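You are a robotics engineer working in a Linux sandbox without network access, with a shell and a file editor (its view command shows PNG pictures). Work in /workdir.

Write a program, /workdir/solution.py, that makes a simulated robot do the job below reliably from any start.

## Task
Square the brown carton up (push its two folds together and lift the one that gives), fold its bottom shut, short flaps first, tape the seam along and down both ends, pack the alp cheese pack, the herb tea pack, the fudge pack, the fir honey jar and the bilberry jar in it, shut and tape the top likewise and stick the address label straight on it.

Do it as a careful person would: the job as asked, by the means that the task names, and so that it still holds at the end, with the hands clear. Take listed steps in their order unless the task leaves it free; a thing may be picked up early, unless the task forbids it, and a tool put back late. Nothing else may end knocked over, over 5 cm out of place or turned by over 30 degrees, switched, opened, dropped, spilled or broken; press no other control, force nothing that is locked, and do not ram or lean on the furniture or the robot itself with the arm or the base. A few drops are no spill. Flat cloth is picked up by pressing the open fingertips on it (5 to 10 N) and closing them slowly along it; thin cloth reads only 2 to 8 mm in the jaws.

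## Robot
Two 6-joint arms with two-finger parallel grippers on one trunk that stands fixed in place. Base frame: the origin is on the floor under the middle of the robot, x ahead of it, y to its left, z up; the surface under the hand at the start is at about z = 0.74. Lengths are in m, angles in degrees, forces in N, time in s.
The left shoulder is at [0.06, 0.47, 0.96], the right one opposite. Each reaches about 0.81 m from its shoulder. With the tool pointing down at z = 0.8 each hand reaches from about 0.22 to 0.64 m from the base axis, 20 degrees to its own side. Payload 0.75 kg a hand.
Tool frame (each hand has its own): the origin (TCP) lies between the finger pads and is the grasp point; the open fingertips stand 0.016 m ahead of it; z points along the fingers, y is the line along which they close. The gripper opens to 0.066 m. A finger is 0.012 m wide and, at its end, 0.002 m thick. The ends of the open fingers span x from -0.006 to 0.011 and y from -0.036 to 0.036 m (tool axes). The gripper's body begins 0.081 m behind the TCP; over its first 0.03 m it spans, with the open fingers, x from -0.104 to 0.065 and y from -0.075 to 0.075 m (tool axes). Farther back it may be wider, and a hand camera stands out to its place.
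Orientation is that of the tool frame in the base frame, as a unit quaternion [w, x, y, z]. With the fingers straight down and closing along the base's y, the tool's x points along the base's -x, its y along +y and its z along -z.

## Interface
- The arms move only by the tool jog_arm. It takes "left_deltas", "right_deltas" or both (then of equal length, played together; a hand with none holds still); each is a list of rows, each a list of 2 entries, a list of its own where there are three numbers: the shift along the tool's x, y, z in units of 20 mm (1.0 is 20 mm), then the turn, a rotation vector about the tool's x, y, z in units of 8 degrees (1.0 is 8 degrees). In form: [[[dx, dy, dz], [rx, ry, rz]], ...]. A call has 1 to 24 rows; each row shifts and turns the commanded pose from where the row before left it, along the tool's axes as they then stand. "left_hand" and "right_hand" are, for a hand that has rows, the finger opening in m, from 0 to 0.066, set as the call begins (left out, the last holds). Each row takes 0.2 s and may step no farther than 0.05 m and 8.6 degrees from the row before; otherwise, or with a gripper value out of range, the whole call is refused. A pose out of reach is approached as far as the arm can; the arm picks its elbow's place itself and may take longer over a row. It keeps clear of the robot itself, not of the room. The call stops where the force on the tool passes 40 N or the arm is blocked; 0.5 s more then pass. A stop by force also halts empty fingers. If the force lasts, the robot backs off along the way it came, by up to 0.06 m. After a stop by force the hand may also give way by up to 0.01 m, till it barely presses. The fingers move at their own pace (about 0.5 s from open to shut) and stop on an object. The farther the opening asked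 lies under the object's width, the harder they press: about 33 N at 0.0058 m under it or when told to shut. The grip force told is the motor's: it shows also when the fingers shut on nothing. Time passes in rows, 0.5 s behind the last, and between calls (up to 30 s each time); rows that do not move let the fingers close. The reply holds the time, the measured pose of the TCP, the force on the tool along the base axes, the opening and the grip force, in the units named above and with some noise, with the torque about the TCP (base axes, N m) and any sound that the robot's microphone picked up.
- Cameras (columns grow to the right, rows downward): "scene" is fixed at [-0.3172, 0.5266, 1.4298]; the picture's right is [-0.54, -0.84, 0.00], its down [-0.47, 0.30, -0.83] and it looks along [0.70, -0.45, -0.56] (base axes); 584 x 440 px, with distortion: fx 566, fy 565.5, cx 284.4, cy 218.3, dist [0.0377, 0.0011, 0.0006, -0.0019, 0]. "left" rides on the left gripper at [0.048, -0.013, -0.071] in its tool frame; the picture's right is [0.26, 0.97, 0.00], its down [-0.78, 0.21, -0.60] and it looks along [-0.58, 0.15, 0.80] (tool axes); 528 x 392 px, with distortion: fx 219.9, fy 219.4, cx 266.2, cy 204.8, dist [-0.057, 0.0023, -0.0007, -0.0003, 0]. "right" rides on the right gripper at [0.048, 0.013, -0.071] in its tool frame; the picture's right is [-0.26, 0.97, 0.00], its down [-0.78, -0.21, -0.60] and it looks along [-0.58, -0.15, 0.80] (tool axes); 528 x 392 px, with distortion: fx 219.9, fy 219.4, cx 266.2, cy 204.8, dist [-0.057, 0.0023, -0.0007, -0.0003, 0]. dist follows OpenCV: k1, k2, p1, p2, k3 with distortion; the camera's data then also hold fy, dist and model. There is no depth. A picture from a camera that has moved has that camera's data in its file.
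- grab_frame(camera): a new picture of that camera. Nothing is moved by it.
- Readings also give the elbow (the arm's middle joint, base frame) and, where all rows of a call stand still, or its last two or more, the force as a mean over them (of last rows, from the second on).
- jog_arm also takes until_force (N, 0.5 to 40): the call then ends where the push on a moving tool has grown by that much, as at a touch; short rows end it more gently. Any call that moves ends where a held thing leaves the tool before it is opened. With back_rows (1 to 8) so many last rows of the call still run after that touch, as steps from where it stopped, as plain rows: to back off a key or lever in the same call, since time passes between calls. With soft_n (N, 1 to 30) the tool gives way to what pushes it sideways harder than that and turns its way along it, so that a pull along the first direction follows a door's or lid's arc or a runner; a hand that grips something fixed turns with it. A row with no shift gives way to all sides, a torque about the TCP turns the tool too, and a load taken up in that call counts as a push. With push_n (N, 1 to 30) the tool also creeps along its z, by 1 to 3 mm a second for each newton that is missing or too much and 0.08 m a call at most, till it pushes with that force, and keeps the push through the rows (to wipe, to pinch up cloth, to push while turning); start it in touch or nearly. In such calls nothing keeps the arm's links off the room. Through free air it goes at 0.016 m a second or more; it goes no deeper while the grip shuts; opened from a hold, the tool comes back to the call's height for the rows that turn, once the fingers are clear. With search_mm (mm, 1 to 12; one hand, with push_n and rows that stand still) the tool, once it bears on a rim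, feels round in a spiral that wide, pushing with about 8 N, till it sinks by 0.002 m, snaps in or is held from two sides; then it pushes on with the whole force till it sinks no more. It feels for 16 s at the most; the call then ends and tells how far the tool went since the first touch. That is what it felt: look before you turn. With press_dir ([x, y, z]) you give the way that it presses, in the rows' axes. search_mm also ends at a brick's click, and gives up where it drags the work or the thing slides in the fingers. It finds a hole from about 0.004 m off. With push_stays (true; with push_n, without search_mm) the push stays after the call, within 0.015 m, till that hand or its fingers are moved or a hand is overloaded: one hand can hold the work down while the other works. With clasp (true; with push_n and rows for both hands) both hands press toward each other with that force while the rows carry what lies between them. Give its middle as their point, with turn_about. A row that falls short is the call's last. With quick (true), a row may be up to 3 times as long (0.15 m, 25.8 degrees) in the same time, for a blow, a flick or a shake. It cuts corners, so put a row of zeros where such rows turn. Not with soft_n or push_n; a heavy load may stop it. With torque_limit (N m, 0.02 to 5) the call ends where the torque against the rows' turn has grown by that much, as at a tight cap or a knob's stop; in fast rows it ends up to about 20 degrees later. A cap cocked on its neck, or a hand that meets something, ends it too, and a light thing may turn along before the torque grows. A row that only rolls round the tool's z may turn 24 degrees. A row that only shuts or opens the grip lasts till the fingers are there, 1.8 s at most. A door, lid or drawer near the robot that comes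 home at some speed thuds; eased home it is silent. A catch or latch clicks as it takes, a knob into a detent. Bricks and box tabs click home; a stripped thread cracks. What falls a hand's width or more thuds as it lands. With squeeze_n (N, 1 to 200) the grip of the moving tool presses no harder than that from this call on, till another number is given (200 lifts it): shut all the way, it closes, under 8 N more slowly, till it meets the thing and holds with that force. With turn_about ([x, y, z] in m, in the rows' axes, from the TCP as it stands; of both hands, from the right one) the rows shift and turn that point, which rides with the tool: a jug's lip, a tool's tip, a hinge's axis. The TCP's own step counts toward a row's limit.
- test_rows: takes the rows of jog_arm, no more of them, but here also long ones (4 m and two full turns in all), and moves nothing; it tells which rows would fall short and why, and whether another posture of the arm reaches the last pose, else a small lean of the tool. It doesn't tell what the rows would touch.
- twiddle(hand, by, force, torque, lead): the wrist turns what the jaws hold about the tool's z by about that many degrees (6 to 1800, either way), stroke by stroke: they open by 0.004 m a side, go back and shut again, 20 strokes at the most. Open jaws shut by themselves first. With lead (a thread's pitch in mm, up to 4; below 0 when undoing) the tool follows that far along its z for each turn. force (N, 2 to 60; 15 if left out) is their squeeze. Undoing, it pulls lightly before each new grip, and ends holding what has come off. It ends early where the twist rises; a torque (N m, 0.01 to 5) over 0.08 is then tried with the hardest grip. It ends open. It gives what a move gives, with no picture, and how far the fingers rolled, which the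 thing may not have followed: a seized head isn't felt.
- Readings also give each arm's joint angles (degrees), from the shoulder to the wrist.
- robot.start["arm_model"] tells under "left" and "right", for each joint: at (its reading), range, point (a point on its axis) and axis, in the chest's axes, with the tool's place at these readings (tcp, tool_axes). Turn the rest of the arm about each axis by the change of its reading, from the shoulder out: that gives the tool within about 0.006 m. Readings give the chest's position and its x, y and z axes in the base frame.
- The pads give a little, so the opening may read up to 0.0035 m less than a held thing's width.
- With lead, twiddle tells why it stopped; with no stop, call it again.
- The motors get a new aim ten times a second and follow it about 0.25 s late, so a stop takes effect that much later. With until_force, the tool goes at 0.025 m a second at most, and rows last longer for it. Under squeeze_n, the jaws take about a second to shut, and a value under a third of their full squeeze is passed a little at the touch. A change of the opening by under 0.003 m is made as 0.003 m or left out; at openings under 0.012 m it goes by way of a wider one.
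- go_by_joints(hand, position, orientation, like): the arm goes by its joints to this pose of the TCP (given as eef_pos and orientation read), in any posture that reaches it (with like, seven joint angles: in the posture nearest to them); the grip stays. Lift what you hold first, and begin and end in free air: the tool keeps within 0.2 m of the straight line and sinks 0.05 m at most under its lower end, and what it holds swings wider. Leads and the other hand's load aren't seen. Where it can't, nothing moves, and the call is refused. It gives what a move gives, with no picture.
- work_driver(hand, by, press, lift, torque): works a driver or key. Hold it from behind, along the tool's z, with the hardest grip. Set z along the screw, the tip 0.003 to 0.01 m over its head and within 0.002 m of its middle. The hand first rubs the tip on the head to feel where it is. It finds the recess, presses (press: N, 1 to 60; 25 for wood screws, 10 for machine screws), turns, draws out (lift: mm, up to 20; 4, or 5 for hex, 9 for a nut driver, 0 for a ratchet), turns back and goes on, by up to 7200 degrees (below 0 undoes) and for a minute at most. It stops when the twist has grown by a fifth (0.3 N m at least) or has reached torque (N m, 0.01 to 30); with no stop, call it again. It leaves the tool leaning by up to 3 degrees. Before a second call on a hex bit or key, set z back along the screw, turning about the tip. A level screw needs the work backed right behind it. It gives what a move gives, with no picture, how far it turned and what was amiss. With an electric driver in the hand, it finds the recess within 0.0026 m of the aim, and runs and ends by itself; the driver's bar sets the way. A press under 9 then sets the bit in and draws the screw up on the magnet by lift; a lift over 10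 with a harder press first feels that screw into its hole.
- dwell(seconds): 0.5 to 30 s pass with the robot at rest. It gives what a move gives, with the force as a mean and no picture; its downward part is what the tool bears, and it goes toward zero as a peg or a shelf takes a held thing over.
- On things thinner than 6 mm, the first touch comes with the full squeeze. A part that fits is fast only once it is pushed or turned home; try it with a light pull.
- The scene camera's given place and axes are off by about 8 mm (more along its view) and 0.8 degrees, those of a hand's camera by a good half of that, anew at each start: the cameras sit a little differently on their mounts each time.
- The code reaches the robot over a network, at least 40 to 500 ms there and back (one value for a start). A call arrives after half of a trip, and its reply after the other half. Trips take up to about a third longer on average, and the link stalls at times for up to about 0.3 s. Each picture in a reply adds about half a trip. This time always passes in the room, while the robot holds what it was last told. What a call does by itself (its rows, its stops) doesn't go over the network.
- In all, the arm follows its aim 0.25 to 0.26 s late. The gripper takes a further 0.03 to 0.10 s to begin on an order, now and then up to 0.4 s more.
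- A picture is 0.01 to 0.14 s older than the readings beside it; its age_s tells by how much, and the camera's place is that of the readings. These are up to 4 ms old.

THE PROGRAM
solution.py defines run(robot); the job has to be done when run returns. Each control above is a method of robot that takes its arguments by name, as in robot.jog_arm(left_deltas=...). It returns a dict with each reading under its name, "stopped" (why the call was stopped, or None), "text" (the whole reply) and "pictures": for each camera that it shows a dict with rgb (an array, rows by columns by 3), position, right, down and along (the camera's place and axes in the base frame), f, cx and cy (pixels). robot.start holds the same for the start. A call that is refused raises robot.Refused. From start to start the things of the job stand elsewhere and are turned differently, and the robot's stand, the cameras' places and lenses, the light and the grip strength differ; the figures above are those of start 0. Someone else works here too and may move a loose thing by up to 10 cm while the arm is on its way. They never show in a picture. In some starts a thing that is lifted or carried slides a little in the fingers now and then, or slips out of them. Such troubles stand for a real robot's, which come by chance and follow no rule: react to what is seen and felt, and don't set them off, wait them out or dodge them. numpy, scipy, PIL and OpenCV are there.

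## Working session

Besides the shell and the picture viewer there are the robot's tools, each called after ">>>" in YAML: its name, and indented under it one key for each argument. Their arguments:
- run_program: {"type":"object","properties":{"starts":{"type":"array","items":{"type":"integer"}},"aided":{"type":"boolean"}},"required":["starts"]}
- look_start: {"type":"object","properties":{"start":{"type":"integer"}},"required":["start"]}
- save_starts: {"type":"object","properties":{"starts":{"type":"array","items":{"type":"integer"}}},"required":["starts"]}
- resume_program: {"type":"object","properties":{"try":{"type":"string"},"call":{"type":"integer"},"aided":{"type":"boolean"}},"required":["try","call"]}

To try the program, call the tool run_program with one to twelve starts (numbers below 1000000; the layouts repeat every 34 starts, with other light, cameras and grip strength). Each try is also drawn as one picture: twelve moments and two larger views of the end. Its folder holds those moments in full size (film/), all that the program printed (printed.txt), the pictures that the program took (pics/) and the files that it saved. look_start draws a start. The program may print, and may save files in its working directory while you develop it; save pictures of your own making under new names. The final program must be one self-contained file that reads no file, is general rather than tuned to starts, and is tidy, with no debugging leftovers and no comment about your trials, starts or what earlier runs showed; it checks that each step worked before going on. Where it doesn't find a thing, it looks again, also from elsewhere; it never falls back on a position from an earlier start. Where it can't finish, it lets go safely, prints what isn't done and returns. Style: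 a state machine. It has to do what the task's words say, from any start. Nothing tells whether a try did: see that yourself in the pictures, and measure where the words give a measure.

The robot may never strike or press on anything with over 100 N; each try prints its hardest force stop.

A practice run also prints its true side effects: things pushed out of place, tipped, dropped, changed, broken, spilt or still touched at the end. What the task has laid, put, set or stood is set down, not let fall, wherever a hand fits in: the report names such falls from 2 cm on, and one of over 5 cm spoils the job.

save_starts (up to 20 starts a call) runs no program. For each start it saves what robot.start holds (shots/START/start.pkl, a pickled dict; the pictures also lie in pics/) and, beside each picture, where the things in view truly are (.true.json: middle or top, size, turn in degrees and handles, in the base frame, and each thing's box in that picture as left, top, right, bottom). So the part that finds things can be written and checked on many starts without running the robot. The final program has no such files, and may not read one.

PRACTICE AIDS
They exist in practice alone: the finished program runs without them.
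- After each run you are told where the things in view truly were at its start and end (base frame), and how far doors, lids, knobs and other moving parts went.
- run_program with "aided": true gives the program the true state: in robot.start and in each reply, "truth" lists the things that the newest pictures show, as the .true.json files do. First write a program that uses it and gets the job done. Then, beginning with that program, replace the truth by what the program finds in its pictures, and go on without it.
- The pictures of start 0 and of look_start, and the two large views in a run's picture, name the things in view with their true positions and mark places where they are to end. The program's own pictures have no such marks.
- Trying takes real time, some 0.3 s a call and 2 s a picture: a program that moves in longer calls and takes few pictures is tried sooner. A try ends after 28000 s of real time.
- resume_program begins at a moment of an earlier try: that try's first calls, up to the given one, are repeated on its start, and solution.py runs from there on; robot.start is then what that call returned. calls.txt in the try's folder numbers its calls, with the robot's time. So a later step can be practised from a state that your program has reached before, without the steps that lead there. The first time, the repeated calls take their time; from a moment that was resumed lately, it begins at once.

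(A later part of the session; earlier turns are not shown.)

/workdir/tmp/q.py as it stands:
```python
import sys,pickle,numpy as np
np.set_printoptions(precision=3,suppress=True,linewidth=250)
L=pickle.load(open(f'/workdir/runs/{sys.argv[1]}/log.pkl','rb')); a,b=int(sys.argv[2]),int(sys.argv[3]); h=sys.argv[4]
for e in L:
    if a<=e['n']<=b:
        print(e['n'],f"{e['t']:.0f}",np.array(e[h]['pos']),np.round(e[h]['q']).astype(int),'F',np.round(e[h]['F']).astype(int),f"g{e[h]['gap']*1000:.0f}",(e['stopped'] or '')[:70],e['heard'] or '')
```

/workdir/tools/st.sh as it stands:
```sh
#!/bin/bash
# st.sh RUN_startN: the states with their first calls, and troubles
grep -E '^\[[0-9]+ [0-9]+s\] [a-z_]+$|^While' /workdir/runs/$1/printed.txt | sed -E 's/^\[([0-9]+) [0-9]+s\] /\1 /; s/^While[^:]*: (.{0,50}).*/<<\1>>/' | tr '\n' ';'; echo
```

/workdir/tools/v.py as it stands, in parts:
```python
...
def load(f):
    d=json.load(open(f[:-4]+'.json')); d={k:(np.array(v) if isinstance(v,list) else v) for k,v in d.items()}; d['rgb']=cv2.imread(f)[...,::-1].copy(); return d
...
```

```bash
cd /workdir && ls -d runs/0[89][0-9]_* runs/10[0-5]_* | wc -l; grep -H "left the tool" runs/0[5-9][0-9]_*/printed.txt runs/10[0-5]_*/printed.txt | grep "While" | sed -E 's/runs\/([0-9]+_start[0-9]+)\/printed.txt:While trying to ([^:]*):.*/\1 \2/' | sort | uniq -c | grep -v "goods" ; echo; grep -H "While trying to check the tape" runs/0[6-9][0-9]_*/printed.txt runs/10[0-5]_*/printed.txt | cut -c1-130
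```

```text
115
      1 073_start14 take up the tape gun
      1 073_start20 take up the tape gun
      1 078_start31 take up the tape gun
      1 079_start37 take up the tape gun
      1 081_start106 take up the tape gun
      1 081_start110 take up the tape gun
      1 105_start180 put the tape gun back

runs/068_start4/printed.txt:While trying to check the tape: the carton does not show where it should be.
runs/068_start4/printed.txt:While trying to check the tape: the carton does not show where it should be.
runs/068_start4/printed.txt:While trying to check the tape: the carton does not show where it should be.
runs/068_start4/printed.txt:While trying to check the tape: the carton does not show where it should be.
runs/070_start8/printed.txt:While trying to check the tape: there is not enough tape on the far end.
runs/070_start8/printed.txt:While trying to check the tape: there is not enough tape on the far end.
runs/070_start8/printed.txt:While trying to check the tape: there is not enough tape on the far end.
runs/070_start8/printed.txt:While trying to check the tape: there is not enough tape on the far end.
runs/071_start16/printed.txt:While trying to check the tape: there is not enough tape on the near end.
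runs/071_start20/printed.txt:While trying to check the tape: there is not enough tape on the seam.
runs/073_start0/printed.txt:While trying to check the tape: there is not enough tape on the seam.
runs/073_start0/printed.txt:While trying to check the tape: there is not enough tape on the far end.
runs/073_start14/printed.txt:While trying to check the tape: there is not enough tape on the far end.
runs/073_start19/printed.txt:While trying to check the tape: there is not enough tape on the far end.
runs/073_start6/printed.txt:While trying to check the tape: there is not enough tape on the seam.
runs/073_start7/printed.txt:While trying to check the tape: there is not enough tape on the seam.
runs/073_start7/printed.txt:While trying to check the tape: there is not enough tape on the seam.
runs/073_start7/printed.txt:While trying to check the tape: there is not enough tape on the seam.
runs/073_start9/printed.txt:While trying to check the tape: there is not enough tape on the near end.
runs/073_start9/printed.txt:While trying to check the tape: there is not enough tape on the near end.
runs/073_start9/printed.txt:While trying to check the tape: there is not enough tape on the near end.
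runs/073_start9/printed.txt:While trying to check the tape: there is not enough tape on the near end.
runs/074_start7/printed.txt:While trying to check the tape: there is not enough tape on the near end.
runs/077_start11/printed.txt:While trying to check the tape: there is not enough tape on the near end.
runs/077_start4/printed.txt:While trying to check the tape: there is not enough tape on the near end.
runs/077_start4/printed.txt:While trying to check the tape: there is not enough tape on the near end.
runs/079_start34/printed.txt:While trying to check the tape: there is not enough tape on the near end.
runs/081_start104/printed.txt:While trying to check the tape: there is not enough tape on the seam.
runs/081_start108/printed.txt:While trying to check the tape: there is not enough tape on the near end.
runs/081_start108/printed.txt:While trying to check the tape: there is not enough tape on the near end.
runs/081_start108/printed.txt:While trying to check the tape: there is not enough tape on the near end.
runs/081_start108/printed.txt:While trying to check the tape: there is not enough tape on the near end.
runs/082_start108/printed.txt:While trying to check the tape: there is not enough tape on the near end.
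runs/095_start115/printed.txt:While trying to check the tape: there is not enough tape on the seam.
runs/095_start118/printed.txt:While trying to check the tape: there is not enough tape on the far end.
runs/102_start173/printed.txt:While trying to check the tape: forced.
runs/102_start173/printed.txt:While trying to check the tape: forced.
runs/102_start173/printed.txt:While trying to check the tape: forced.
runs/103_start191/printed.txt:While trying to check the tape: there is not enough tape on the seam.
runs/105_start180/printed.txt:While trying to check the tape: there is not enough tape on the far end.
```

```bash
cd /workdir && cat src/p1_arm.py
```

```text
# ---------------------------------------------------------------- the arms

UPPER_ARM, FOREARM, HAND, ELBOW_BEND = 0.30594, 0.3, 0.2, 11.31
WRIST_REACH = 0.601
# The wrist stays bent to one side, because rows can't pass through its straight position.
JOINT_LOW = vec(-168, -98, 8, -168, 10, -168)
JOINT_HIGH = vec(168, 66, 172, 168, 121, 168)
JOINT_LEVER = np.radians(vec(0.5, 0.5, 0.4, 0.2, 0.2, 0.12))
JOINT_FRICTION = vec(0.1, 0.95, 0.48, 0.15, 0.15, 0.1)
JOINT_STIFFNESS = vec(160, 170, 150, 70, 45, 6)
FINGERTIP = 0.016
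OPEN = 0.066
DOWN = axes_from(-Z, Y)
FINGER_RINGS = vec(0.001, 0.011, 0.023, 0.038, 0.055, 0.075)
TIP_BALLS = 12
HAND_BALLS = np.array([(0, y, -0.092, 0.02) for y in (-0.058, -0.03, 0, 0.03, 0.058)]
                      + [(0.05, y, -0.086, 0.017) for y in (-0.012, 0.012)]
                      + [(-0.082, 0, -0.12, 0.03), (-0.04, 0, -0.125, 0.026)]
                      + [(0, 0, z, 0.036) for z in (-0.128, -0.165, -0.2)])
NO_LOAD = np.zeros((0, 4))
ROBOT_BLOCKS = [Block.spanning((-0.3, -0.64, 0.6), (0.18, 0.64, 0.83)),
                Block.spanning((-0.26, -0.06, 0.8), (-0.14, 0.06, 1.8))]


def at_tip(point, axes):
    """The tool pose with the fingertips at a point."""
    return pose(point - FINGERTIP * axes[:, 2], axes)


def leaning(degrees, toward):
    """Tool axes, pointing down but for a lean toward an azimuth, the jaws closing in the plane of the lean."""
    return spin(Z, toward + 90) @ spin(X, degrees) @ DOWN


class Arm:
    """One arm: its kinematics, its shape and what it was last told."""

    def __init__(self, name):
        self.name = name
        self.mirror = -1 if name == "left" else 1
        self.shoulder = vec(0.06, -0.47 * self.mirror, 0.96)
        self.offsets = np.zeros(6)      # true joint angles less their readings
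        self.read = np.zeros(6)         # the joint angles that the motors report
        self.aim = np.zeros(6)          # the true joint angles wanted
        self.sent = np.zeros(6)         # the command that is to bring them about
        self.drift = np.zeros(6)        # the way that each joint last moved
        self.push = np.zeros(3)         # the force that the hand is to exert
        self.push_point = FINGERTIP * Z
        self.gap = OPEN
        self.shunned = []               # joint angles at which the robot would not go on
        self.hold()

    def hold(self, frame=pose(axes=DOWN), balls=NO_LOAD, weight=0.0, max_tilt=120):
        """Notes what the hand holds: its frame in the tool's, balls round it, its weight and how far its z may tip."""
        self.load = np.c_[carry(frame, balls[:, :3]), balls[:, 3]]
        self.weight, self.upward, self.max_tilt = weight, frame[:3, 2], max_tilt

    def chain(self, q):
        """The elbow, the wrist, and the axes of the base, the forearm and the tool."""
        base = spin(Z, self.mirror * q[..., 0])
        elbow = self.shoulder + UPPER_ARM * (base @ spin(Y, q[..., 1] + ELBOW_BEND))[..., 2]
        fore = base @ spin(Y, q[..., 1] + q[..., 2])
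        tool = fore @ spin(Z, self.mirror * q[..., 3]) @ spin(Y, q[..., 4]) @ spin(Z, self.mirror * q[..., 5])
        return elbow, elbow + FOREARM * fore[..., 2], base, fore, tool

    def tool(self, q):
        _, wrist, _, _, axes = self.chain(q)
        return pose(wrist + HAND * axes[..., 2], axes)

    def joints(self, frames):
        """Joint angles for tool poses, and how far inside its range the arm stays (degrees or mm)."""
        frames = np.asarray(frames)
        span = frames[..., :3, 3] - HAND * frames[..., :3, 2] - self.shoulder
        reach = np.linalg.norm(span, axis=-1)
        fold = np.degrees(np.arccos(np.clip(
            (reach ** 2 - UPPER_ARM ** 2 - FOREARM ** 2) / (2 * UPPER_ARM * FOREARM), -1, 1)))
        upper = np.degrees(np.arccos(span[..., 2] / reach)
                           - np.arctan2(FOREARM * sin(fold), UPPER_ARM + FOREARM * cos(fold)))
        m = np.swapaxes(spin(Z, azimuth(span)) @ spin(Y, upper + fold), -1, -2) @ frames[..., :3, :3]
        q = np.stack([self.mirror * azimuth(span), upper - ELBOW_BEND, fold + ELBOW_BEND,
                      self.mirror * azimuth(m[..., :, 2]), np.degrees(np.arccos(np.clip(m[..., 2, 2], -1, 1))),
                      self.mirror * np.degrees(np.arctan2(m[..., 2, 1], -m[..., 2, 0]))], -1)
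        return q, np.minimum(np.minimum(q - JOINT_LOW, JOINT_HIGH - q).min(-1), 1000 * (WRIST_REACH - reach))

    def drawn_in(self, frame):
        """A tool pose, shifted toward the shoulder as far as is needed to bring it well within reach."""
        span = frame[:3, 3] - HAND * frame[:3, 2] - self.shoulder
        return shifted(frame, -unit(span) * max(np.linalg.norm(span) + 0.012 - WRIST_REACH, 0))

    def leaned_in(self, frame, lever):
        """A tool pose, leaned toward the shoulder about a point so far below it, as is needed to bring it well within reach."""
        foot = frame[:3, 3] - lever * Z
        poses = pose(foot, spin(np.cross(Z, self.shoulder - foot), np.arange(16))) @ shifted(frame, -foot)
        return poses[np.argmax(np.minimum(self.joints(poses)[1], 12))]

    def give(self, q, force):
        """How far the joints yield when the hand exerts a force."""
        elbow, wrist, base, fore, tool = self.chain(q)
        point = wrist + tool @ (HAND * Z + self.push_point)
        axes = [self.mirror * Z, base[:, 1], base[:, 1], self.mirror * fore[:, 2],
                (fore @ spin(Z, self.mirror * q[3]))[:, 1], self.mirror * tool[:, 2]]
        pivots = np.array([self.shoulder, self.shoulder, elbow, wrist, wrist, wrist])
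        return np.degrees(np.cross(axes, point - pivots) @ force / JOINT_STIFFNESS)

    def hand_balls(self, gap, load):
        """Balls (x, y, z, radius) that fill the hand and its load, in the tool frame, fingertips first."""
        radius = np.minimum(0.001 + 0.195 * FINGER_RINGS, 0.012)
        width = np.minimum(0.006 + 0.39 * FINGER_RINGS, 0.03) - radius
        fingers = [(a * w, b * (gap / 2 + r), FINGERTIP - d, r)
                   for d, r, w in zip(FINGER_RINGS, radius, width) for a in (-1, 1) for b in (-1, 1)]
        return np.vstack([fingers, HAND_BALLS, load])

    def balls(self, q, gap=None, load=None):
        """Centres and radii of balls that fill the arm, for each row of joint angles. The upper arm's come last."""
        hand = self.hand_balls(self.gap if gap is None else gap, self.load if load is None else load)
        elbow, wrist, _, _, tool = self.chain(np.atleast_2d(q))
        centres = [wrist[:, None] + (hand[:, :3] + HAND * Z) @ np.swapaxes(tool, 1, 2),
                   wrist[:, None] + vec(0.15, 0.3, 0.45, 0.6, 0.8)[:, None] * (elbow - wrist)[:, None],
                   elbow[:, None] + vec(0, 0.25, 0.5, 0.75, 1)[:, None] * (self.shoulder - elbow)[:, None],
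                   np.broadcast_to(self.shoulder - 0.08 * Z, (len(tool), 1, 3))]
        return np.concatenate(centres, 1), np.r_[hand[:, 3], [0.038] * 5, 0.055, 0.045, 0.045, 0.045, 0.08, 0.1]

    def apart(self, q, other, gap=None):
        """The room left to the balls of the other arm, for each row of joint angles."""
        centres, radii = self.balls(q, gap)
        distances = np.linalg.norm(centres[:, :, None] - other[0][:, None], axis=-1)
        return (distances - radii[:, None] - other[1]).min((1, 2)) - 0.008

    def rooms(self, q, blocks, other=None, gap=None, touching=False):
        """The room between the arm and each obstacle, for each row of joint angles.

        other holds the balls of the other arm. With touching, the fingertips and the load don't count.
        """
        centres, radii = self.balls(q, gap)
        moving = np.arange(len(radii) - 6)
        if touching:
            moving = np.r_[TIP_BALLS:len(moving) - 5 - len(self.load), moving[-5:]]
        points, sizes = centres[:, moving], radii[moving]
        room = [(block.distance(points) - sizes).min(1) for block in blocks + ROBOT_BLOCKS]
        room.append((points[..., 2] - TABLE - sizes).min(1))
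        own = np.linalg.norm(points[:, :-5, None] - centres[:, None, -5:], axis=-1)
        room.append((own - sizes[:-5, None] - radii[-5:]).min((1, 2)) - 0.008)
        if other is not None:
            room.append(self.apart(q, other, gap))
        return np.array(room)

    def clearance(self, *arguments):
        return self.rooms(*arguments).min(0)

    @property
    def where(self):
        """The tool's pose as measured."""
        return self.tool(self.read + self.offsets)

    @property
    def target(self):
        return self.tool(self.aim)

    @property
    def tip(self):
        return carry(self.where, FINGERTIP * Z)


def joint_line(points, spacing):
    """Evenly spaced joint angles along a chain of joint angles, both ends included."""
    points = np.array(points)
    along = np.r_[0, np.cumsum(np.linalg.norm(np.diff(points, axis=0) * JOINT_LEVER, axis=1) + 1e-9)]
    marks = np.linspace(0, along[-1], int(along[-1] / spacing) + 2)
    return np.column_stack([np.interp(marks, along, joint) for joint in points.T])


def find_route(arm, goal, blocks, other, gap):
    """A chain of joint angles from the arm's aim to a goal that keeps clear of everything, or None."""
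    ends = np.array([arm.aim, goal])
    end_rooms = arm.rooms(ends, blocks, other, gap)[:, None] - 0.003
    least_upright = min(cos(arm.max_tilt), arm.target[2, :3] @ arm.upward - 0.03)
    rng = np.random.default_rng(0)

    def clear(a, b):
        line = joint_line([a, b], 0.015)
        from_ends = np.linalg.norm((line[:, None] - ends) * JOINT_LEVER, axis=-1)
        wanted = np.minimum((end_rooms + 0.12 * from_ends).min(2), 0.022)
        return (np.all(arm.tool(line)[:, 2, :3] @ arm.upward > least_upright)
                and np.all(arm.rooms(line, blocks, other, gap) > wanted))

    def length(chain):
        return np.linalg.norm(np.diff(chain, axis=0) * JOINT_LEVER, axis=1).sum()

    def shortened(chain):
        for _ in range(60):
            marks = joint_line(chain, 0.03)
            i, j = np.sort(rng.choice(len(marks), 2, replace=False))
            along = np.array([length(chain[:k + 1]) for k in range(len(chain))]) / length(chain) * (len(marks) - 1)
            shorter = np.vstack([chain[along < i], marks[[i, j]], chain[along > j + 1e-6]])
            if length(shorter) < length(chain) - 0.01 and clear(marks[i], marks[j]):
                chain = shorter
        return chain

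    if clear(*ends):
        return ends
    trees = [[ends[:1]], [ends[1:]]]
    for k in range(1200):
        grown, opposite = trees[k % 2], trees[1 - k % 2]
        if k < 12:
            sample = arm.joints(shifted(arm.tool(ends[k % 2]), 0.04 * (1 + k // 2) * Z))[0]
        else:
            sample = ends[0] + rng.uniform(-0.2, 1.2, 6) * (ends[1] - ends[0]) + rng.normal(0, 30, 6)
        sample = np.clip(sample, JOINT_LOW + (3, 3, 22, 3, 3, 3), JOINT_HIGH - 3)
        branch = min(grown, key=lambda chain: length([chain[-1], sample]))
        node = branch[-1] + (sample - branch[-1]) * min(1, rng.uniform(0.04, 0.3) / length([branch[-1], sample]))
        if not clear(branch[-1], node):
            continue
        grown.append(np.vstack([branch, node]))
        for meeting in sorted(opposite, key=lambda chain: length([chain[-1], node]))[:2]:
            if clear(node, meeting[-1]):
                chain = np.vstack([grown[-1], meeting[::-1]])
                return shortened(chain[::-1] if k % 2 else chain)
    return None


class Body:
    """Moves the two arms and keeps their readings."""

    def __init__(self, robot):
        self.robot = robot
        self.left, self.right = self.arms = Arm("left"), Arm("right")
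        self.sounds = []
        self.note(robot.start)
        for arm in self.arms:
            self.adopt(arm)

    def other(self, arm):
        return self.right if arm is self.left else self.left

    def note(self, reply):
        self.reply = reply
        if reply.get("heard"):
            self.sounds.append(str(reply["heard"]))
        for arm in self.arms:
            w, x, y, z = reply[arm.name + "_orientation"]
            frame = pose(reply[arm.name + "_eef_pos"], Rotation.from_quat([x, y, z, w]).as_matrix())
            arm.read = arm.joints(frame)[0]

    @staticmethod
    def adopt(arm):
        """Takes the measured pose as the commanded one, as the robot does after a stop."""
        arm.sent, arm.aim = arm.read.copy(), arm.read + arm.offsets
        arm.drift, arm.push = np.zeros(6), np.zeros(3)

    def opening(self, arm):
        return self.reply[arm.name + "_finger_gap"]

    def force(self, arm):
        return vec(*self.reply[arm.name + "_contact_force"])

    def play(self, tracks, rest=1, push=None, gaps=None, **options):
        """Follows rows of joint angles, leading the soft joints by their friction and by the push wanted."""
        count = len(next(iter(tracks.values())))
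        states = {}
        for arm, track in tracks.items():
            force = vec(*(push or {}).get(arm, arm.push))
            aim, drift, rows = arm.aim, arm.drift, [np.r_[arm.sent, arm.aim, arm.drift, arm.push]]
            for k, q in enumerate(track, 1):
                now = arm.push + (force - arm.push) * k / count
                drift, aim = np.clip(drift + (q - aim) / 0.15, -1, 1), q
                rows.append(np.r_[q - arm.offsets + JOINT_FRICTION * drift + arm.give(q, now + arm.weight * Z), q, drift, now])
            states[arm] = np.array(rows)
        parts = np.ones(count)
        for arm, rows in states.items():
            frames = arm.tool(rows[:, :6])
            parts = np.maximum.reduce([parts, np.linalg.norm(np.diff(frames[:, :3, 3], axis=0), axis=1) / 0.042,
                                       np.linalg.norm(turn_between(frames[:-1], frames[1:]), axis=1) / 7.8])
        marks = np.r_[0, np.concatenate([k + np.arange(1, n + 1) / n for k, n in enumerate(np.ceil(parts))]),
                      [count] * rest]
        for arm, rows in states.items():
            states[arm] = np.column_stack([np.interp(marks, np.arange(count + 1), column) for column in rows.T])
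        for arm, gap in (gaps or {}).items():
            options[arm.name + "_hand"] = arm.gap = float(gap)
        for first in range(0, len(marks) - 1, 24):
            self.send({arm: rows[first:first + 25] for arm, rows in states.items()}, options)

    def send(self, states, options):
        deltas = {}
        for arm, rows in states.items():
            frames = arm.tool(rows[:, :6])
            shifts = np.einsum("nij,ni->nj", frames[:-1, :3, :3], np.diff(frames[:, :3, 3], axis=0))
            turns = turn_between(frames[:-1], frames[1:])
            deltas[arm.name + "_deltas"] = np.stack([shifts / 0.02, turns / 8], 1).tolist()
            arm.sent, arm.aim, arm.drift, arm.push = np.split(rows[-1], [6, 12, 18])
        self.note(self.robot.jog_arm(**deltas, **options))
        short = any("out of reach" in key for key in self.reply)
        if short or self.reply["stopped"]:
            for arm in states:
                self.adopt(arm)
                arm.shunned += [arm.aim] if short else []
            raise Trouble("a pose was out of reach" if short else f"the arm stopped: {self.reply['stopped']}")

    def move(self, ways, step=0.025, turn=6.0, rows=1, **options):
        """Goes in straight lines through one or more tool poses for each arm, the arms in step."""
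        ways = {arm: np.concatenate([[arm.target], np.reshape(way, (-1, 4, 4))]) for arm, way in ways.items()}
        counts = rows
        for way in ways.values():
            counts = np.maximum(counts, np.maximum(np.linalg.norm(np.diff(way[:, :3, 3], axis=0), axis=1) / step,
                                                   np.linalg.norm(turn_between(way[:-1], way[1:]), axis=1) / turn))
        counts = np.ceil(counts - 1e-6)
        tracks = {}
        for arm, way in ways.items():
            frames = np.concatenate([between(a, b, np.arange(1, n + 1) / n) for a, b, n in zip(way, way[1:], counts)])
            tracks[arm], margins = arm.joints(frames)
            jumps = np.abs(np.diff(np.vstack([arm.aim, tracks[arm]]), axis=0))
            if margins.min() < min(-3, arm.joints(way[0])[1] - 1) or jumps.max() > 60:
                raise Trouble(f"the {arm.name} arm can't follow its way")
        self.play(tracks, **options)

    def stay(self, *arms, **options):
        self.move({arm: arm.target for arm in arms}, **options)

    def grip(self, arm, gap, **options):
        self.stay(arm, gaps={arm: gap}, rest=4, **options)

    def feel(self, directions, limit, stride=0.004):
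        """Moves hands on till each meets something, and leaves them just touching. Tells how far each went."""
        def resistance(arm):
            return (1500 * (arm.target - arm.where)[:3, 3] - self.force(arm)) @ directions[arm]

        starts = {arm: arm.target for arm in directions}
        idle = {arm: np.clip(resistance(arm), 0, 7) for arm in directions}
        for _ in range(int(limit / stride) + 3):
            free = [arm for arm in directions if resistance(arm) < idle[arm] + 12]
            if not free:
                break
            self.move({arm: shifted(arm.target, stride * directions[arm]) for arm in free})
        else:
            raise Trouble("a hand did not meet what it felt for")
        gone = {arm: ((arm.where - starts[arm])[:3, 3] @ way) * way for arm, way in directions.items()}
        self.move({arm: shifted(starts[arm], gone[arm]) for arm in directions}, rest=0)
        return gone

    def settle(self, *arms):
        """In free air, learns how far each arm sags under its command, to make up for it from now on."""
        for arm in arms:
            arm.sent = arm.sent + 0.7 * np.clip(arm.read + arm.offsets - arm.aim, -3, 3)

    def trim(self, *arms, tolerance=0.0015):
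        """In free air, moves the hands on till they are measured where they were told to go."""
        for _ in range(2):
            goals = {arm: arm.target for arm in arms if np.linalg.norm(
                carry(arm.where, arm.push_point) - carry(arm.target, arm.push_point)) > tolerance}
            for arm in goals:
                error = np.clip(arm.read + arm.offsets - arm.aim, -4, 4)
                arm.aim, arm.sent = arm.aim + error, arm.sent + error
            if goals:
                self.move(goals, rest=1)

    def travel(self, goals, blocks, gaps=None):
        """Takes the arms to tool poses (or joint angles) by routes that keep clear of the blocks and each other."""
        goals = {arm: goal if goal.ndim == 1 else arm.joints(goal)[0] for arm, goal in goals.items()}
        gaps = gaps or {}
        if any(arm.joints(arm.tool(q))[1] < -3 or q[2] < 16 for arm, q in goals.items()):
            raise Trouble("a goal is out of reach")
        for order in itertools.permutations(goals):
            routes, standing = {}, {arm: arm.aim for arm in self.arms}
            for arm in order:
                other = self.other(arm)
                route = find_route(arm, goals[arm], blocks, other.balls(standing[other]), gaps.get(arm))
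                if route is None:
                    break
                routes[arm], standing[arm] = route, goals[arm]
            else:
                break
        else:
            raise Trouble("no clear route")
        lines = {arm: joint_line(route, 0.035) for arm, route in routes.items()}
        count = max(map(len, lines.values()))
        even = {arm: line[np.minimum(np.arange(count), len(line) - 1)] for arm, line in lines.items()}
        together = len(even) == 1 or self.left.apart(even[self.left], self.right.balls(even[self.right])).min() > 0.025
        for batch in [even] if together else [{arm: line} for arm, line in lines.items()]:
            self.play({arm: line[1:] for arm, line in batch.items()}, rest=2,
                      push={arm: np.zeros(3) for arm in batch}, gaps={arm: gaps[arm] for arm in batch if arm in gaps})
            self.settle(*batch)
```

```bash
cd /workdir && python3 tmp/q.py 105_start180 400 409 right | cut -c1-250; sed -n '/^404/,/^408/p' runs/105_start180/calls.txt | cut -c1-200; python3 - <<'E'
import pickle
L=pickle.load(open('/workdir/runs/105_start180/log.pkl','rb'))
print(type(L),len(L)); e=L[405]; print(type(e)); 
for k in (404,405):
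    e=L[k]
    print({a:(str(b)[:300]) for a,b in (e.items() if isinstance(e,dict) else enumerate(e))})
E
```

```text
400 601 [0.123 0.073 1.084] [ 99  31   0  54 -49  87  18] F [-1  2 -7] g23  
402 605 [0.22  0.026 1.205] [ 82  22   0  39 -25  91   2] F [-1 -6 -8] g23  snap
404 607 [0.22  0.026 1.206] [ 81  22   0  39 -25  91   2] F [-1 -4 -7] g23  
405 612 [ 0.412 -0.329  1.064] [ 21   5   0  84   2  93 -43] F [-1 -1 -1] g0 stopped in row 21 (right hand): the held thing left the tool; the comm thud
406 614 [ 0.41  -0.33   1.065] [ 21   5   0  83   2  94 -43] F [-2 -1 -2] g0  
407 616 [ 0.411 -0.329  1.065] [ 21   5   0  83   2  94 -43] F [0 1 1] g0  
408 617 [ 0.411 -0.329  1.065] [ 21   5   0  83   2  94 -43] F [0 0 1] g0  
409 618 [ 0.411 -0.329  1.065] [ 21   5   0  83   2  94 -43] F [0 0 0] g0  
404 607.0 s jog_arm
405 612.3 s jog_arm
406 613.9 s jog_arm
407 616.1 s jog_arm
408 617.1 s jog_arm
<class 'list'> 488
<class 'dict'>
{'n': '702', 't': '1099.5', 'truth': "[{'name': 'brown carton', 'centre': [0.396, 0.064, 0.797], 'size': [0.24, 0.111, 0.004], 'yaw': -26.0, 'tilt': 90, 'foot_top_z': [0.742, 0.853]}, {'name': 'alp cheese pack', 'centre': [0.436, -0.02, 0.768], 'size': [0.085, 0.052, 0.042], 'yaw': -27.0, 'tilt': 0, 'foot_top_z': [0.747, 0.789]}, {'name", 'stopped': 'None', 'heard': 'None', 'text': '', 'left': "{'pos': [0.3892, 0.0023, 0.9131], 'quat': [0.276, 0.854, 0.44, 0.032], 'q': [54.6, 27.0, 0.0, 86.2, 1.4, 34.5, -71.8], 'F': [0.5, -0.1, -2.7], 'gap': 0.0659, 'aim': array([ 53.80303278,  26.97267342,  85.12958958,   3.71165872,\n        33.89404984, -69.5920798 ]), 'off': array([-0.54159244,  0.55576", 'right': "{'pos': [0.3223, -0.1126, 0.9789], 'quat': [0.185, -0.526, 0.792, 0.248], 'q': [43.1, 2.8, 0.0, 110.0, 35.1, 45.1, -44.5], 'F': [-0.1, 1.5, -2.6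], 'gap': 0.0, 'aim': array([ 43.32708602,   3.49723428, 109.55171907,  32.73325059,\n        44.258977  , -43.01674092]), 'off': array([ 0.37317163,  0.4291"}
{'n': '703', 't': '1103.5', 'truth': "[{'name': 'brown carton', 'centre': [0.396, 0.064, 0.797], 'size': [0.24, 0.111, 0.004], 'yaw': -26.0, 'tilt': 90, 'foot_top_z': [0.742, 0.853]}, {'name': 'alp cheese pack', 'centre': [0.436, -0.02, 0.768], 'size': [0.085, 0.052, 0.042], 'yaw': -27.0, 'tilt': 0, 'foot_top_z': [0.747, 0.789]}, {'name", 'stopped': 'None', 'heard': 'None', 'text': '', 'left': "{'pos': [0.3828, 0.1305, 1.0289], 'quat': [0.18, 0.939, 0.292, 0.026], 'q': [43.3, 8.4, 0.0, 87.8, 8.2, 64.3, -104.5], 'F': [3.5, -3.8, 1.1], 'gap': 0.0659, 'aim': array([  42.68716353,    8.76593702,   86.45031292,    9.84971721,\n         64.16237147, -101.84179951]), 'off': array([-0.54159244,  0.", 'right': "{'pos': [0.3176, -0.1882, 1.0204], 'quat': [-0.325, 0.826, -0.458, -0.053], 'q': [37.4, -14.1, 0.0, 121.2, 29.5, 43.1, -101.0], 'F': [2.0, 2.6, 0.7], 'gap': 0.0659, 'aim': array([  37.39920254,  -13.31437512,  120.81961647,   27.37377691,\n         42.01002488, -100.2105721 ]), 'off': array([ 0.37317"}
```

```bash
cd /workdir && sed -n 1,260p src/p5_setup.py
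```

```text
# ---------------------------------------------------------------- setting the carton up

PLATE = 0.18                # how far the robot's base plate reaches over the table
STANDING, SITTING = HINGES[1] + FLAP, 0.058     # the height of the carton's middle, on open flaps and on shut ones
BOTTOM_PLACE, TOP_PLACE = vec(0.355, -0.05, 153), vec(0.365, -0.015, 158)
FOLD_TRIES = (-0.002, 14), (-0.004, 19), (0, 19), (-0.003, 24), (-0.001, 24)      # the right finger's height, and the squeeze
RAISED = 72                 # from this angle on the walls can be bent by pressing on their top corner
ROLLS = (0, 180)
FLAP_GRIPS = list(itertools.product(range(-60, 61, 6), ROLLS))
LEG = 0.054                 # how far the tape runs down either end
WALL = END + ROLLER_RADIUS  # where the roller runs along an end
GUN_WEIGHT = 5
GUN_GAP = 0.046             # the opening with which the hand goes round the gun's handle
GUN_DROOP = 51              # the gun turns in the jaws by its own weight, till its handle meets the palm
GUN_BALLS = vec((0, 0, 0.014, 0.016), (0, 0, 0.044, 0.016), (-0.03, 0.015, 0.029, 0.033), (-0.065, 0.03, 0.029, 0.033),
                *[(*(ROLL + 0.025 * heading(a))[:2], 0.029, 0.037) for a in (0, 90, 180, 270)],
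                (-0.17, 0.035, 0.015, 0.02), (-0.17, 0.06, 0.015, 0.02))


def left_fold(flat, shear):
    """Where the left fold is pushed to as the walls rise, which keeps the right one within reach."""
    return FOLD - np.interp(shear, (54, 64, 84), (0, 0.25, 1)) * np.clip(flat[1, 3] + 0.095, 0, 0.125)


def left_at_fold(flat, shear, fold, along, lean, swing, roll):
    """The shut hand's fingertips push the left fold, and the wall just above it once that is steep."""
    axes = leaning(np.interp(shear, (30, 70), (lean, 42)), 90 + swing) @ spin(Z, roll)
    up = np.interp(shear, (42, 54, 74), (0, 0.007, 0.012))
    return flat @ at_tip(vec(along, fold + 0.002 + 0.4 * up - up * cos(shear), up), axes)


def right_at_fold(flat, shear, fold, along, swing, late_swing, roll, lean):
    """The open hand's outer finger bears on the right fold, in the notch that opens between its two walls."""
    axes = leaning(np.interp(shear, (5, 15, 20, 75), (lean, 15, 15, 38)), np.interp(shear, (30, 90), (swing, late_swing)) - 90)
    edge = vec(along, fold - 0.24 - 0.17 * cos(shear), 0.004 + 0.17 * sin(shear))
    return flat @ at_tip(edge + OPEN / 2 * axes[:, 1] * np.sign(axes[2, 1]), axes @ spin(Z, roll))


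def fold_ways(flat, lean=15, late_swings=(0,)):
    """For either hand: its way while the carton is squared as a function of its options, those, and its opening.

    A late swing gives the right hand more reach, but its fingertip then lies across the fold and holds less surely.
    """
    def way(hand, stages):
        return lambda *option: [hand(flat, *stages[0], *option) @ pose(-0.05 * Z)] + [hand(flat, *stage, *option) for stage in stages]

    stages = [(shear, left_fold(flat, shear)) for shear in (2, 30, 54, 64, 84, 110, 137)]
    return [(way(left_at_fold, [(2, FOLD + 0.008)] + stages[:-2]),
             list(itertools.product((0, -0.025, 0.025), (35, 26, 18), (0, -20, 20), ROLLS)), 0),
            (way(right_at_fold, [(0, FOLD - 0.008)] + stages),
             list(itertools.product((0, -0.018, 0.018), (0, -15, 15, -28), late_swings, ROLLS, [lean])), OPEN)]


def carrying(frames, slant, roll):
    """The left hand before the carton's flap at +y, then on it as the carton goes through some frames."""
    grip = pose((0, HALF_WIDTH, HINGES[1] + 0.072), spin(Y, slant) @ axes_from(-Z, Y) @ spin(Z, roll))
    return [frames[0] @ grip @ pose(-0.05 * Z)] + [frame @ grip for frame in frames]


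def grip_dislike(slant, _):
    """Slanted far, the gripper's body nudges the flap next to the one it takes."""
    return abs(slant) / 100 + 1.2 * (abs(slant) > 50)


def standing_up(start, goal, early=0):
    """The frames through which the lying carton is turned onto its end. Some of its turn about the upright may come early."""
    yaw, turn = azimuth(-start[:3, 2]), azimuth(-goal[:3, 1]) - azimuth(-start[:3, 2])
    stages = [(0, 0, 0, 0), (15, 0.1, 0, 0.01), (28, 0.2, 0.07, 0.02), (40, 0.3, 0.15, 0.03), (53, 0.42, 0.3, 0.04),
              (65, 0.55, 0.45, 0.05), (85, 0.8, 0.8, 0.045), (90, 1, 1, 0.035), (90, 1, 1, 0)]
    return [pose((*(start[:2, 3] + moved * (goal - start)[:2, 3]), TABLE + lift + STANDING * sin(pitch) + SIDE * cos(pitch)),
                 spin(Z, yaw + turned * turn + (1 - turned) * early * (pitch > 0)) @ spin(Y, pitch) @ LYING)
            for pitch, moved, turned, lift in stages]


def squared(flat):
    """The frame in which the carton comes to lie as it is squared."""
    centre = carry(flat, (left_fold(flat, 90) - 0.12) * Y)
    return lying((*centre[:2], azimuth(flat[:3, 0])), 90)


def outline(low, high, frame):
    """Points round the foot of a cuboid."""
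    sides = np.linspace(vec(*low[:2]), vec(*high[:2]), 15)
    points = [(x, y) for x in sides[:, 0] for y in sides[[0, -1], 1]] + [(x, y) for x in sides[[0, -1], 0] for y in sides[:, 1]]
    return carry(frame, np.c_[points, np.full(len(points), 0.005)])


def flat_outline(place):
    return outline((-STANDING, -FOLD), (STANDING, FOLD), on_table(*place))


def room(points, blocks):
    return min(block.distance(points).min() for block in blocks)


def effort(move):
    """The trouble of moving a thing over the table."""
    return 0.5 * move.any() + 8 * np.linalg.norm(move * (1, 1, 0.003))


def crowding(outlines, blocks):
    """For each of some outlines, a cost that grows as it comes close to any of some blocks."""
    return 3 * np.maximum(1 - np.min([block.distance(outlines).min(-1) for block in blocks], 0) / 0.03, 0) ** 2


def gun_room(gun):
    """The room that the lying tape gun takes up, with that of the hand that takes it."""
    return gun.blocks + [Block.spanning((-0.225, -0.044, 0), (-0.125, 0.113, 0.2), gun.frame)]


def gun_grip(place, roll=180):
    """The hand round the lying tape gun's handle. In a deeper grip the gun would swing aside when it is pressed on."""
    return on_table(*place) @ pose((-0.196, 0.0345, 0.03), spin(Z, roll) @ DOWN)


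def gun_in_hand(droop=GUN_DROOP, shift=(0, 0, 0)):
    grip = np.linalg.inv(on_table(0, 0, 0)) @ gun_grip((0, 0, 0))
    return pose(vec(0.002, 0, 0.006) + shift, spin(Y, -droop)) @ np.linalg.inv(grip)


def roller_at(along, up, tilt):
    """The gun's frame in the carton's, with its roller over the seam, up above the top, and its handle tilted ahead."""
    return pose((along, 0, TOP + up), spin(Y, tilt) @ np.column_stack([-Z, -X, Y])) @ pose(-ROLLER)


def wrist_flex(tilt):
    """How far the roller runs beside where the motors tell, as the loaded wrist gives."""
    return np.interp(tilt, (0, 50, 58, 63), (0.001, 0.003, 0.005, 0.011))


def footprints(frames):
    """Points round the foot of the standing carton, for each of some frames."""
    frames = np.array(frames)
    points = outline((-END, -SIDE), (END, SIDE), np.eye(4)) @ np.swapaxes(frames[:, :3, :3], 1, 2) + frames[:, None, :3, 3]
    return points * (1, 1, 0) + (TABLE + 0.005) * Z


class SetUp(Cell):
    """The steps that turn the flat carton into a box that stands with its bottom up."""

    gun_home = None         # the tape gun where it belongs
    upright = False         # whether the carton has been turned over onto its taped bottom

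    def squaring_cost(self, arm, place, blocks):
        way, options, gap = fold_ways(on_table(*place))[self.arms.index(arm)]
        return self.rate(arm, [way(*option) for option in options], blocks, gap=gap)[0].min()

    def squaring_place(self, *movable):
        """The nearest place for the flat carton at which it can be squared, once the movable things are out of the way."""
        raised = vec(*itertools.product((-STANDING, STANDING), (-0.19, 0.23), (0.09,)))
        blocks, staying = self.blocks(carton=False), self.blocks(*movable, carton=False)
        moves = vec(*itertools.product(np.arange(-6, 15, 2) / 100, np.r_[-14:-4:2, -4:5, 6:11:2] / 100, range(-32, 33, 8)))
        best, least, wanted = self.flat, np.inf, min(room(flat_outline(self.flat), blocks) - 0.002, 0.004)
        goal = self.work_place()

        def standing_cost(place):
            frames = standing_up(squared(on_table(*place - 4 * Z)), goal)
            costs = self.rate(self.left, [carrying(frames, *grip) for grip in FLAP_GRIPS], [], gap=0.04)[0]
            return np.min(3 * costs + [grip_dislike(*grip) for grip in FLAP_GRIPS])

        for move in sorted(moves, key=effort):
            place = self.flat + move
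            corners = carry(on_table(*place), raised)
            if effort(move) > least:
                break
            if (corners[:, 0].min() > PLATE + 0.012 and place[0] > self.edge + 0.06 and abs(place[2]) < 32
                    and room(corners, self.fixed) > 0.005
                    and all(room(flat_outline(self.flat + share * move), staying) > wanted for share in (1, 0.5))):
                cost = (effort(move) + 30 * max(wanted - room(flat_outline(place), blocks), 0)
                        + sum(self.squaring_cost(arm, place, staying) for arm in self.arms) + standing_cost(place))
                if cost < least:
                    best, least = place, cost
        return best

    def gun_place(self, hindrance=lambda gun: 0):
        """The nearest place for the tape gun at which it can be taken for taping and is not much in the way, and its cost."""
        others, (frames, costs) = self.blocks(self.gun), self.work_places()
        outlines, turning = footprints(frames), vec((max(0.37, self.edge + 0.08), -0.01, TABLE + 0.005))
        moves = vec(*itertools.product(np.arange(-8, 9, 2) / 100, np.arange(-8, 9) / 100, range(-40, 41, 8)))
        best, least = self.gun.place, np.inf
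        for move in sorted(moves, key=effort):
            if effort(move) > least:
                break
            gun = self.gun.moved(move)
            foot = placed(gun.frame, GUN)[:, 0] * (1, 1, 0) + (TABLE + 0.005) * Z
            if not self.in_reach(gun) or move.any() and (
                    room(np.vstack([foot, carry(gun.frame, [0.015 * X])]), others) < 0.012
                    or foot[:, 0].min() < max(PLATE + 0.01, self.edge - 0.03)):
                continue
            cost = effort(move) + 25 * max(0.16 - room(turning, gun.blocks), 0) + self.cramped(gun)
            if cost < least:
                cost += hindrance(gun) + 2 * np.min(costs + crowding(outlines, gun_room(gun)))
            if cost < least:
                best, least = gun.place, cost
        return best, least

    def hindrance(self, place):
        """What it costs to square the carton at a place beside the tape gun, as a function of the latter."""
        others = self.blocks(self.gun, carton=False)
        free = self.squaring_cost(self.right, place, others)
        touching = min(room(flat_outline(self.flat), self.gun.blocks), 0) - 0.002

        def cost(gun):
            wanted = 0.01 if self.carton or (gun.place != self.gun.place).any() else touching
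            if room(flat_outline(place), gun.blocks) < wanted or np.isinf(free):
                return np.inf
            return self.squaring_cost(self.right, place, gun.blocks + others) - free

        return cost

    def in_reach(self, gun):
        """Whether the wrist turns far enough to take the tape gun as it is held for taping."""
        q, margin = self.right.joints(gun_grip(gun.place))
        return margin > 3 and q[5] < 0

    def cramped(self, gun):
        """A cost that grows as the hand that takes the tape gun comes close to the label feeder."""
        balls = self.right.hand_balls(GUN_GAP, NO_LOAD)
        clear = self.label.block.distance(carry(gun_grip(gun.place), balls[:, :3])) - balls[:, 3]
        return 2 * max(1 - clear.min() / 0.012, 0) ** 2

    def homes(self):
        """The tape gun at places close enough to where it belongs, each with a cost."""
        others = self.blocks(self.gun, carton=False)
        for move in vec(*itertools.product((0, 0.014), (0, -0.012, -0.024, 0.012), range(-24, 25, 4))):
            gun = self.gun_home.moved(move)
            if room(carry(gun.frame, [0.015 * X, ROLL + 0.055 * Y]) * (1, 1, 0) + TABLE * Z, others) > 0.01 or not move.any():
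                yield gun, 0.4 * np.sum((move / (0.024, 0.024, 24)) ** 2) + self.cramped(gun)

    def find_gun(self):
        """Looks at the tape gun. Where somebody else has moved it, its home moves along."""
        last = self.gun.centre
        self.find_thing(self.gun, self.right, 0.26)
        moved = self.gun.centre - last
        if np.linalg.norm(moved) > 0.035 and not self.gun.slipped:
            self.gun_home = self.gun_home.moved(moved)
        self.gun.slipped = False

    def shift_gun(self, place):
        if (place != self.gun.place).any():
            self.take_gun(0)
            self.body.move({self.right: gun_grip(place, 0)}, step=0.008, turn=2.5)
            self.gun.place = place
            self.leave_gun()

    def take_gun(self, roll):
        gun = self.gun
        self.approach({self.right: gun_grip(gun.place, roll)}, {self.right: GUN_GAP}, {self.right: 0.09 * Z},
                      lambda: self.confirm_thing(gun))
        self.body.grip(self.right, 0, squeeze_n=200)
        if not self.holds_gun():
            raise Trouble("the tape gun's handle is not in the hand")

    def holds_gun(self):
        return 0.013 < self.body.opening(self.right) < 0.027

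    def leave_gun(self):
        self.body.grip(self.right, GUN_GAP)
```

```bash
cd /workdir && bash tools/st.sh 105_start182 | cut -c1-700; sed -n '/make_room/,/true_up/p' runs/105_start182/printed.txt | cut -c1-200 | head -70
```

```text
0 survey;40 gather;40 make_room;64 square;<<the arm stopped: stopped in row 5 (left hand): the>>;85 make_room;106 square;<<the arm stopped: stopped in row 5 (left hand): the>>;128 make_room;152 square;189 true_up;193 stand_up;213 fold_short_flaps;246 fold_long_flaps;264 place_for_taping;268 fetch_gun;281 tape;346 return_gun;355 check_tape;365 turn_over;390 align;416 splay;445 pick;459 put;480 pick;493 put;513 pick;525 put;547 pick;560 put;579 pick;591 put;610 fold_short_flaps;633 fold_long_flaps;<<the arm stopped: stopped in row 17 (right hand): t>>;672 bring_back;676 fold_long_flaps;693 place_for_taping;711 fetch_gun;735 tape;802 return_gun;811 check_tape;821 peel_label;834 stick_label;854 
[40 53s] make_room
[43 75s] thing tape gun [0.507 -0.426 -0.717] ([0.357, -0.37, 0.769], -1.0)
[47 79s] flat [0.354 -0.057 7.746] 0.8
[47 79s] room [0.06 -0.1 -8 ] [0 0 0] inf
[47 79s] room [0.02 0.01 0 ] [0 0 0] 0.04
[51 92s] confirm carton [-0.001 -0 ] 0.59 198
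[64 107s] flat [0.371 -0.052 7.644] 0.81
[64 107s] square
[64 107s] dict_values([(-0.025, 35, 0, 0), (0.018, 0, 0, 0, 15)])
[68 112s] confirm carton [0 -0.001] 0.69 271
[75 121s] table [0 0 0] [0 0 -0]
[78 126s] stuck [-10.5 15.6 19.4]
[80 128s] right high 0.00040151836392388063
While trying to square the carton up: the arm stopped: stopped in row 5 (left hand): the force on the tool passed its limit at 40 N (the readings are from after the stop); the commanded pose is now th
[81 130s] TROUBLE [('square', 1842), ('<genexpr>', 1842), ('gives', 1805)]
[85 135s] make_room
[88 138s] thing tape gun [0.508 -0.425 -0.479] ([0.357, -0.37, 0.769], -1.0)
[92 141s] flat [0.372 -0.054 7.893] 0.81
[92 141s] room [0 0 0] [0 -0.01 0 ] 0.58
[96 150s] confirm tape gun [0.001 0 ] 0.65 707
[106 164s] thing tape gun [0.508 -0.435 -0.124] ([0.357, -0.381, 0.769], 0.0)
[106 164s] square
[106 164s] dict_values([(-0.025, 35, 0, 0), (-0.018, -15, 0, 0, 15)])
[110 168s] confirm carton [-0 0] 0.69 273
[116 176s] table [0 0 0.001] [0 0 -0]
[119 180s] stuck [-8 16 18]
[121 183s] stuck [-5.7 10 13.6]
[123 185s] right high -8.477432383369177e-05
While trying to square the carton up: the arm stopped: stopped in row 5 (left hand): the force on the tool passed its limit at 47 N (the readings are from after the stop); the commanded pose is now th
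[124 187s] TROUBLE [('square', 1842), ('<genexpr>', 1842), ('gives', 1805)]
[128 193s] make_room
[131 195s] thing tape gun [0.508 -0.434 0.004] ([0.357, -0.381, 0.769], 0.0)
[135 198s] flat [0.406 -0.055 2.805] 0.88
[135 198s] room [-0.06 0 0 ] [0 0 0] 0.0
[139 208s] confirm carton [0 0] 0.79 202
[152 225s] flat [0.338 -0.054 2.854] 0.78
[152 225s] square
[152 225s] dict_values([(0, 35, 20, 180), (0, 0, 0, 0, 15)])
[156 231s] confirm carton [0 0] 0.69 271
[162 238s] table [0 0 0] [0 0 -0]
[164 242s] stuck [-10.5 14.7 20.3]
[167 246s] stuck [-13.5 19.3 25.3]
[169 248s] right high 0.0006328073450442284
[170 250s] stuck [-8.2 12.9 14.2]
[173 254s] ahead -0.0004197736871538476 -0.0028352654287639445 [0.349 -0.23 0.757]
[177 260s] lag -0.0016 32.2
[183 268s] press 6 [0 -1.9 11.2]
[184 269s] press 9 [0.6 -2.4 16.1]
[189 289s] true_up
```

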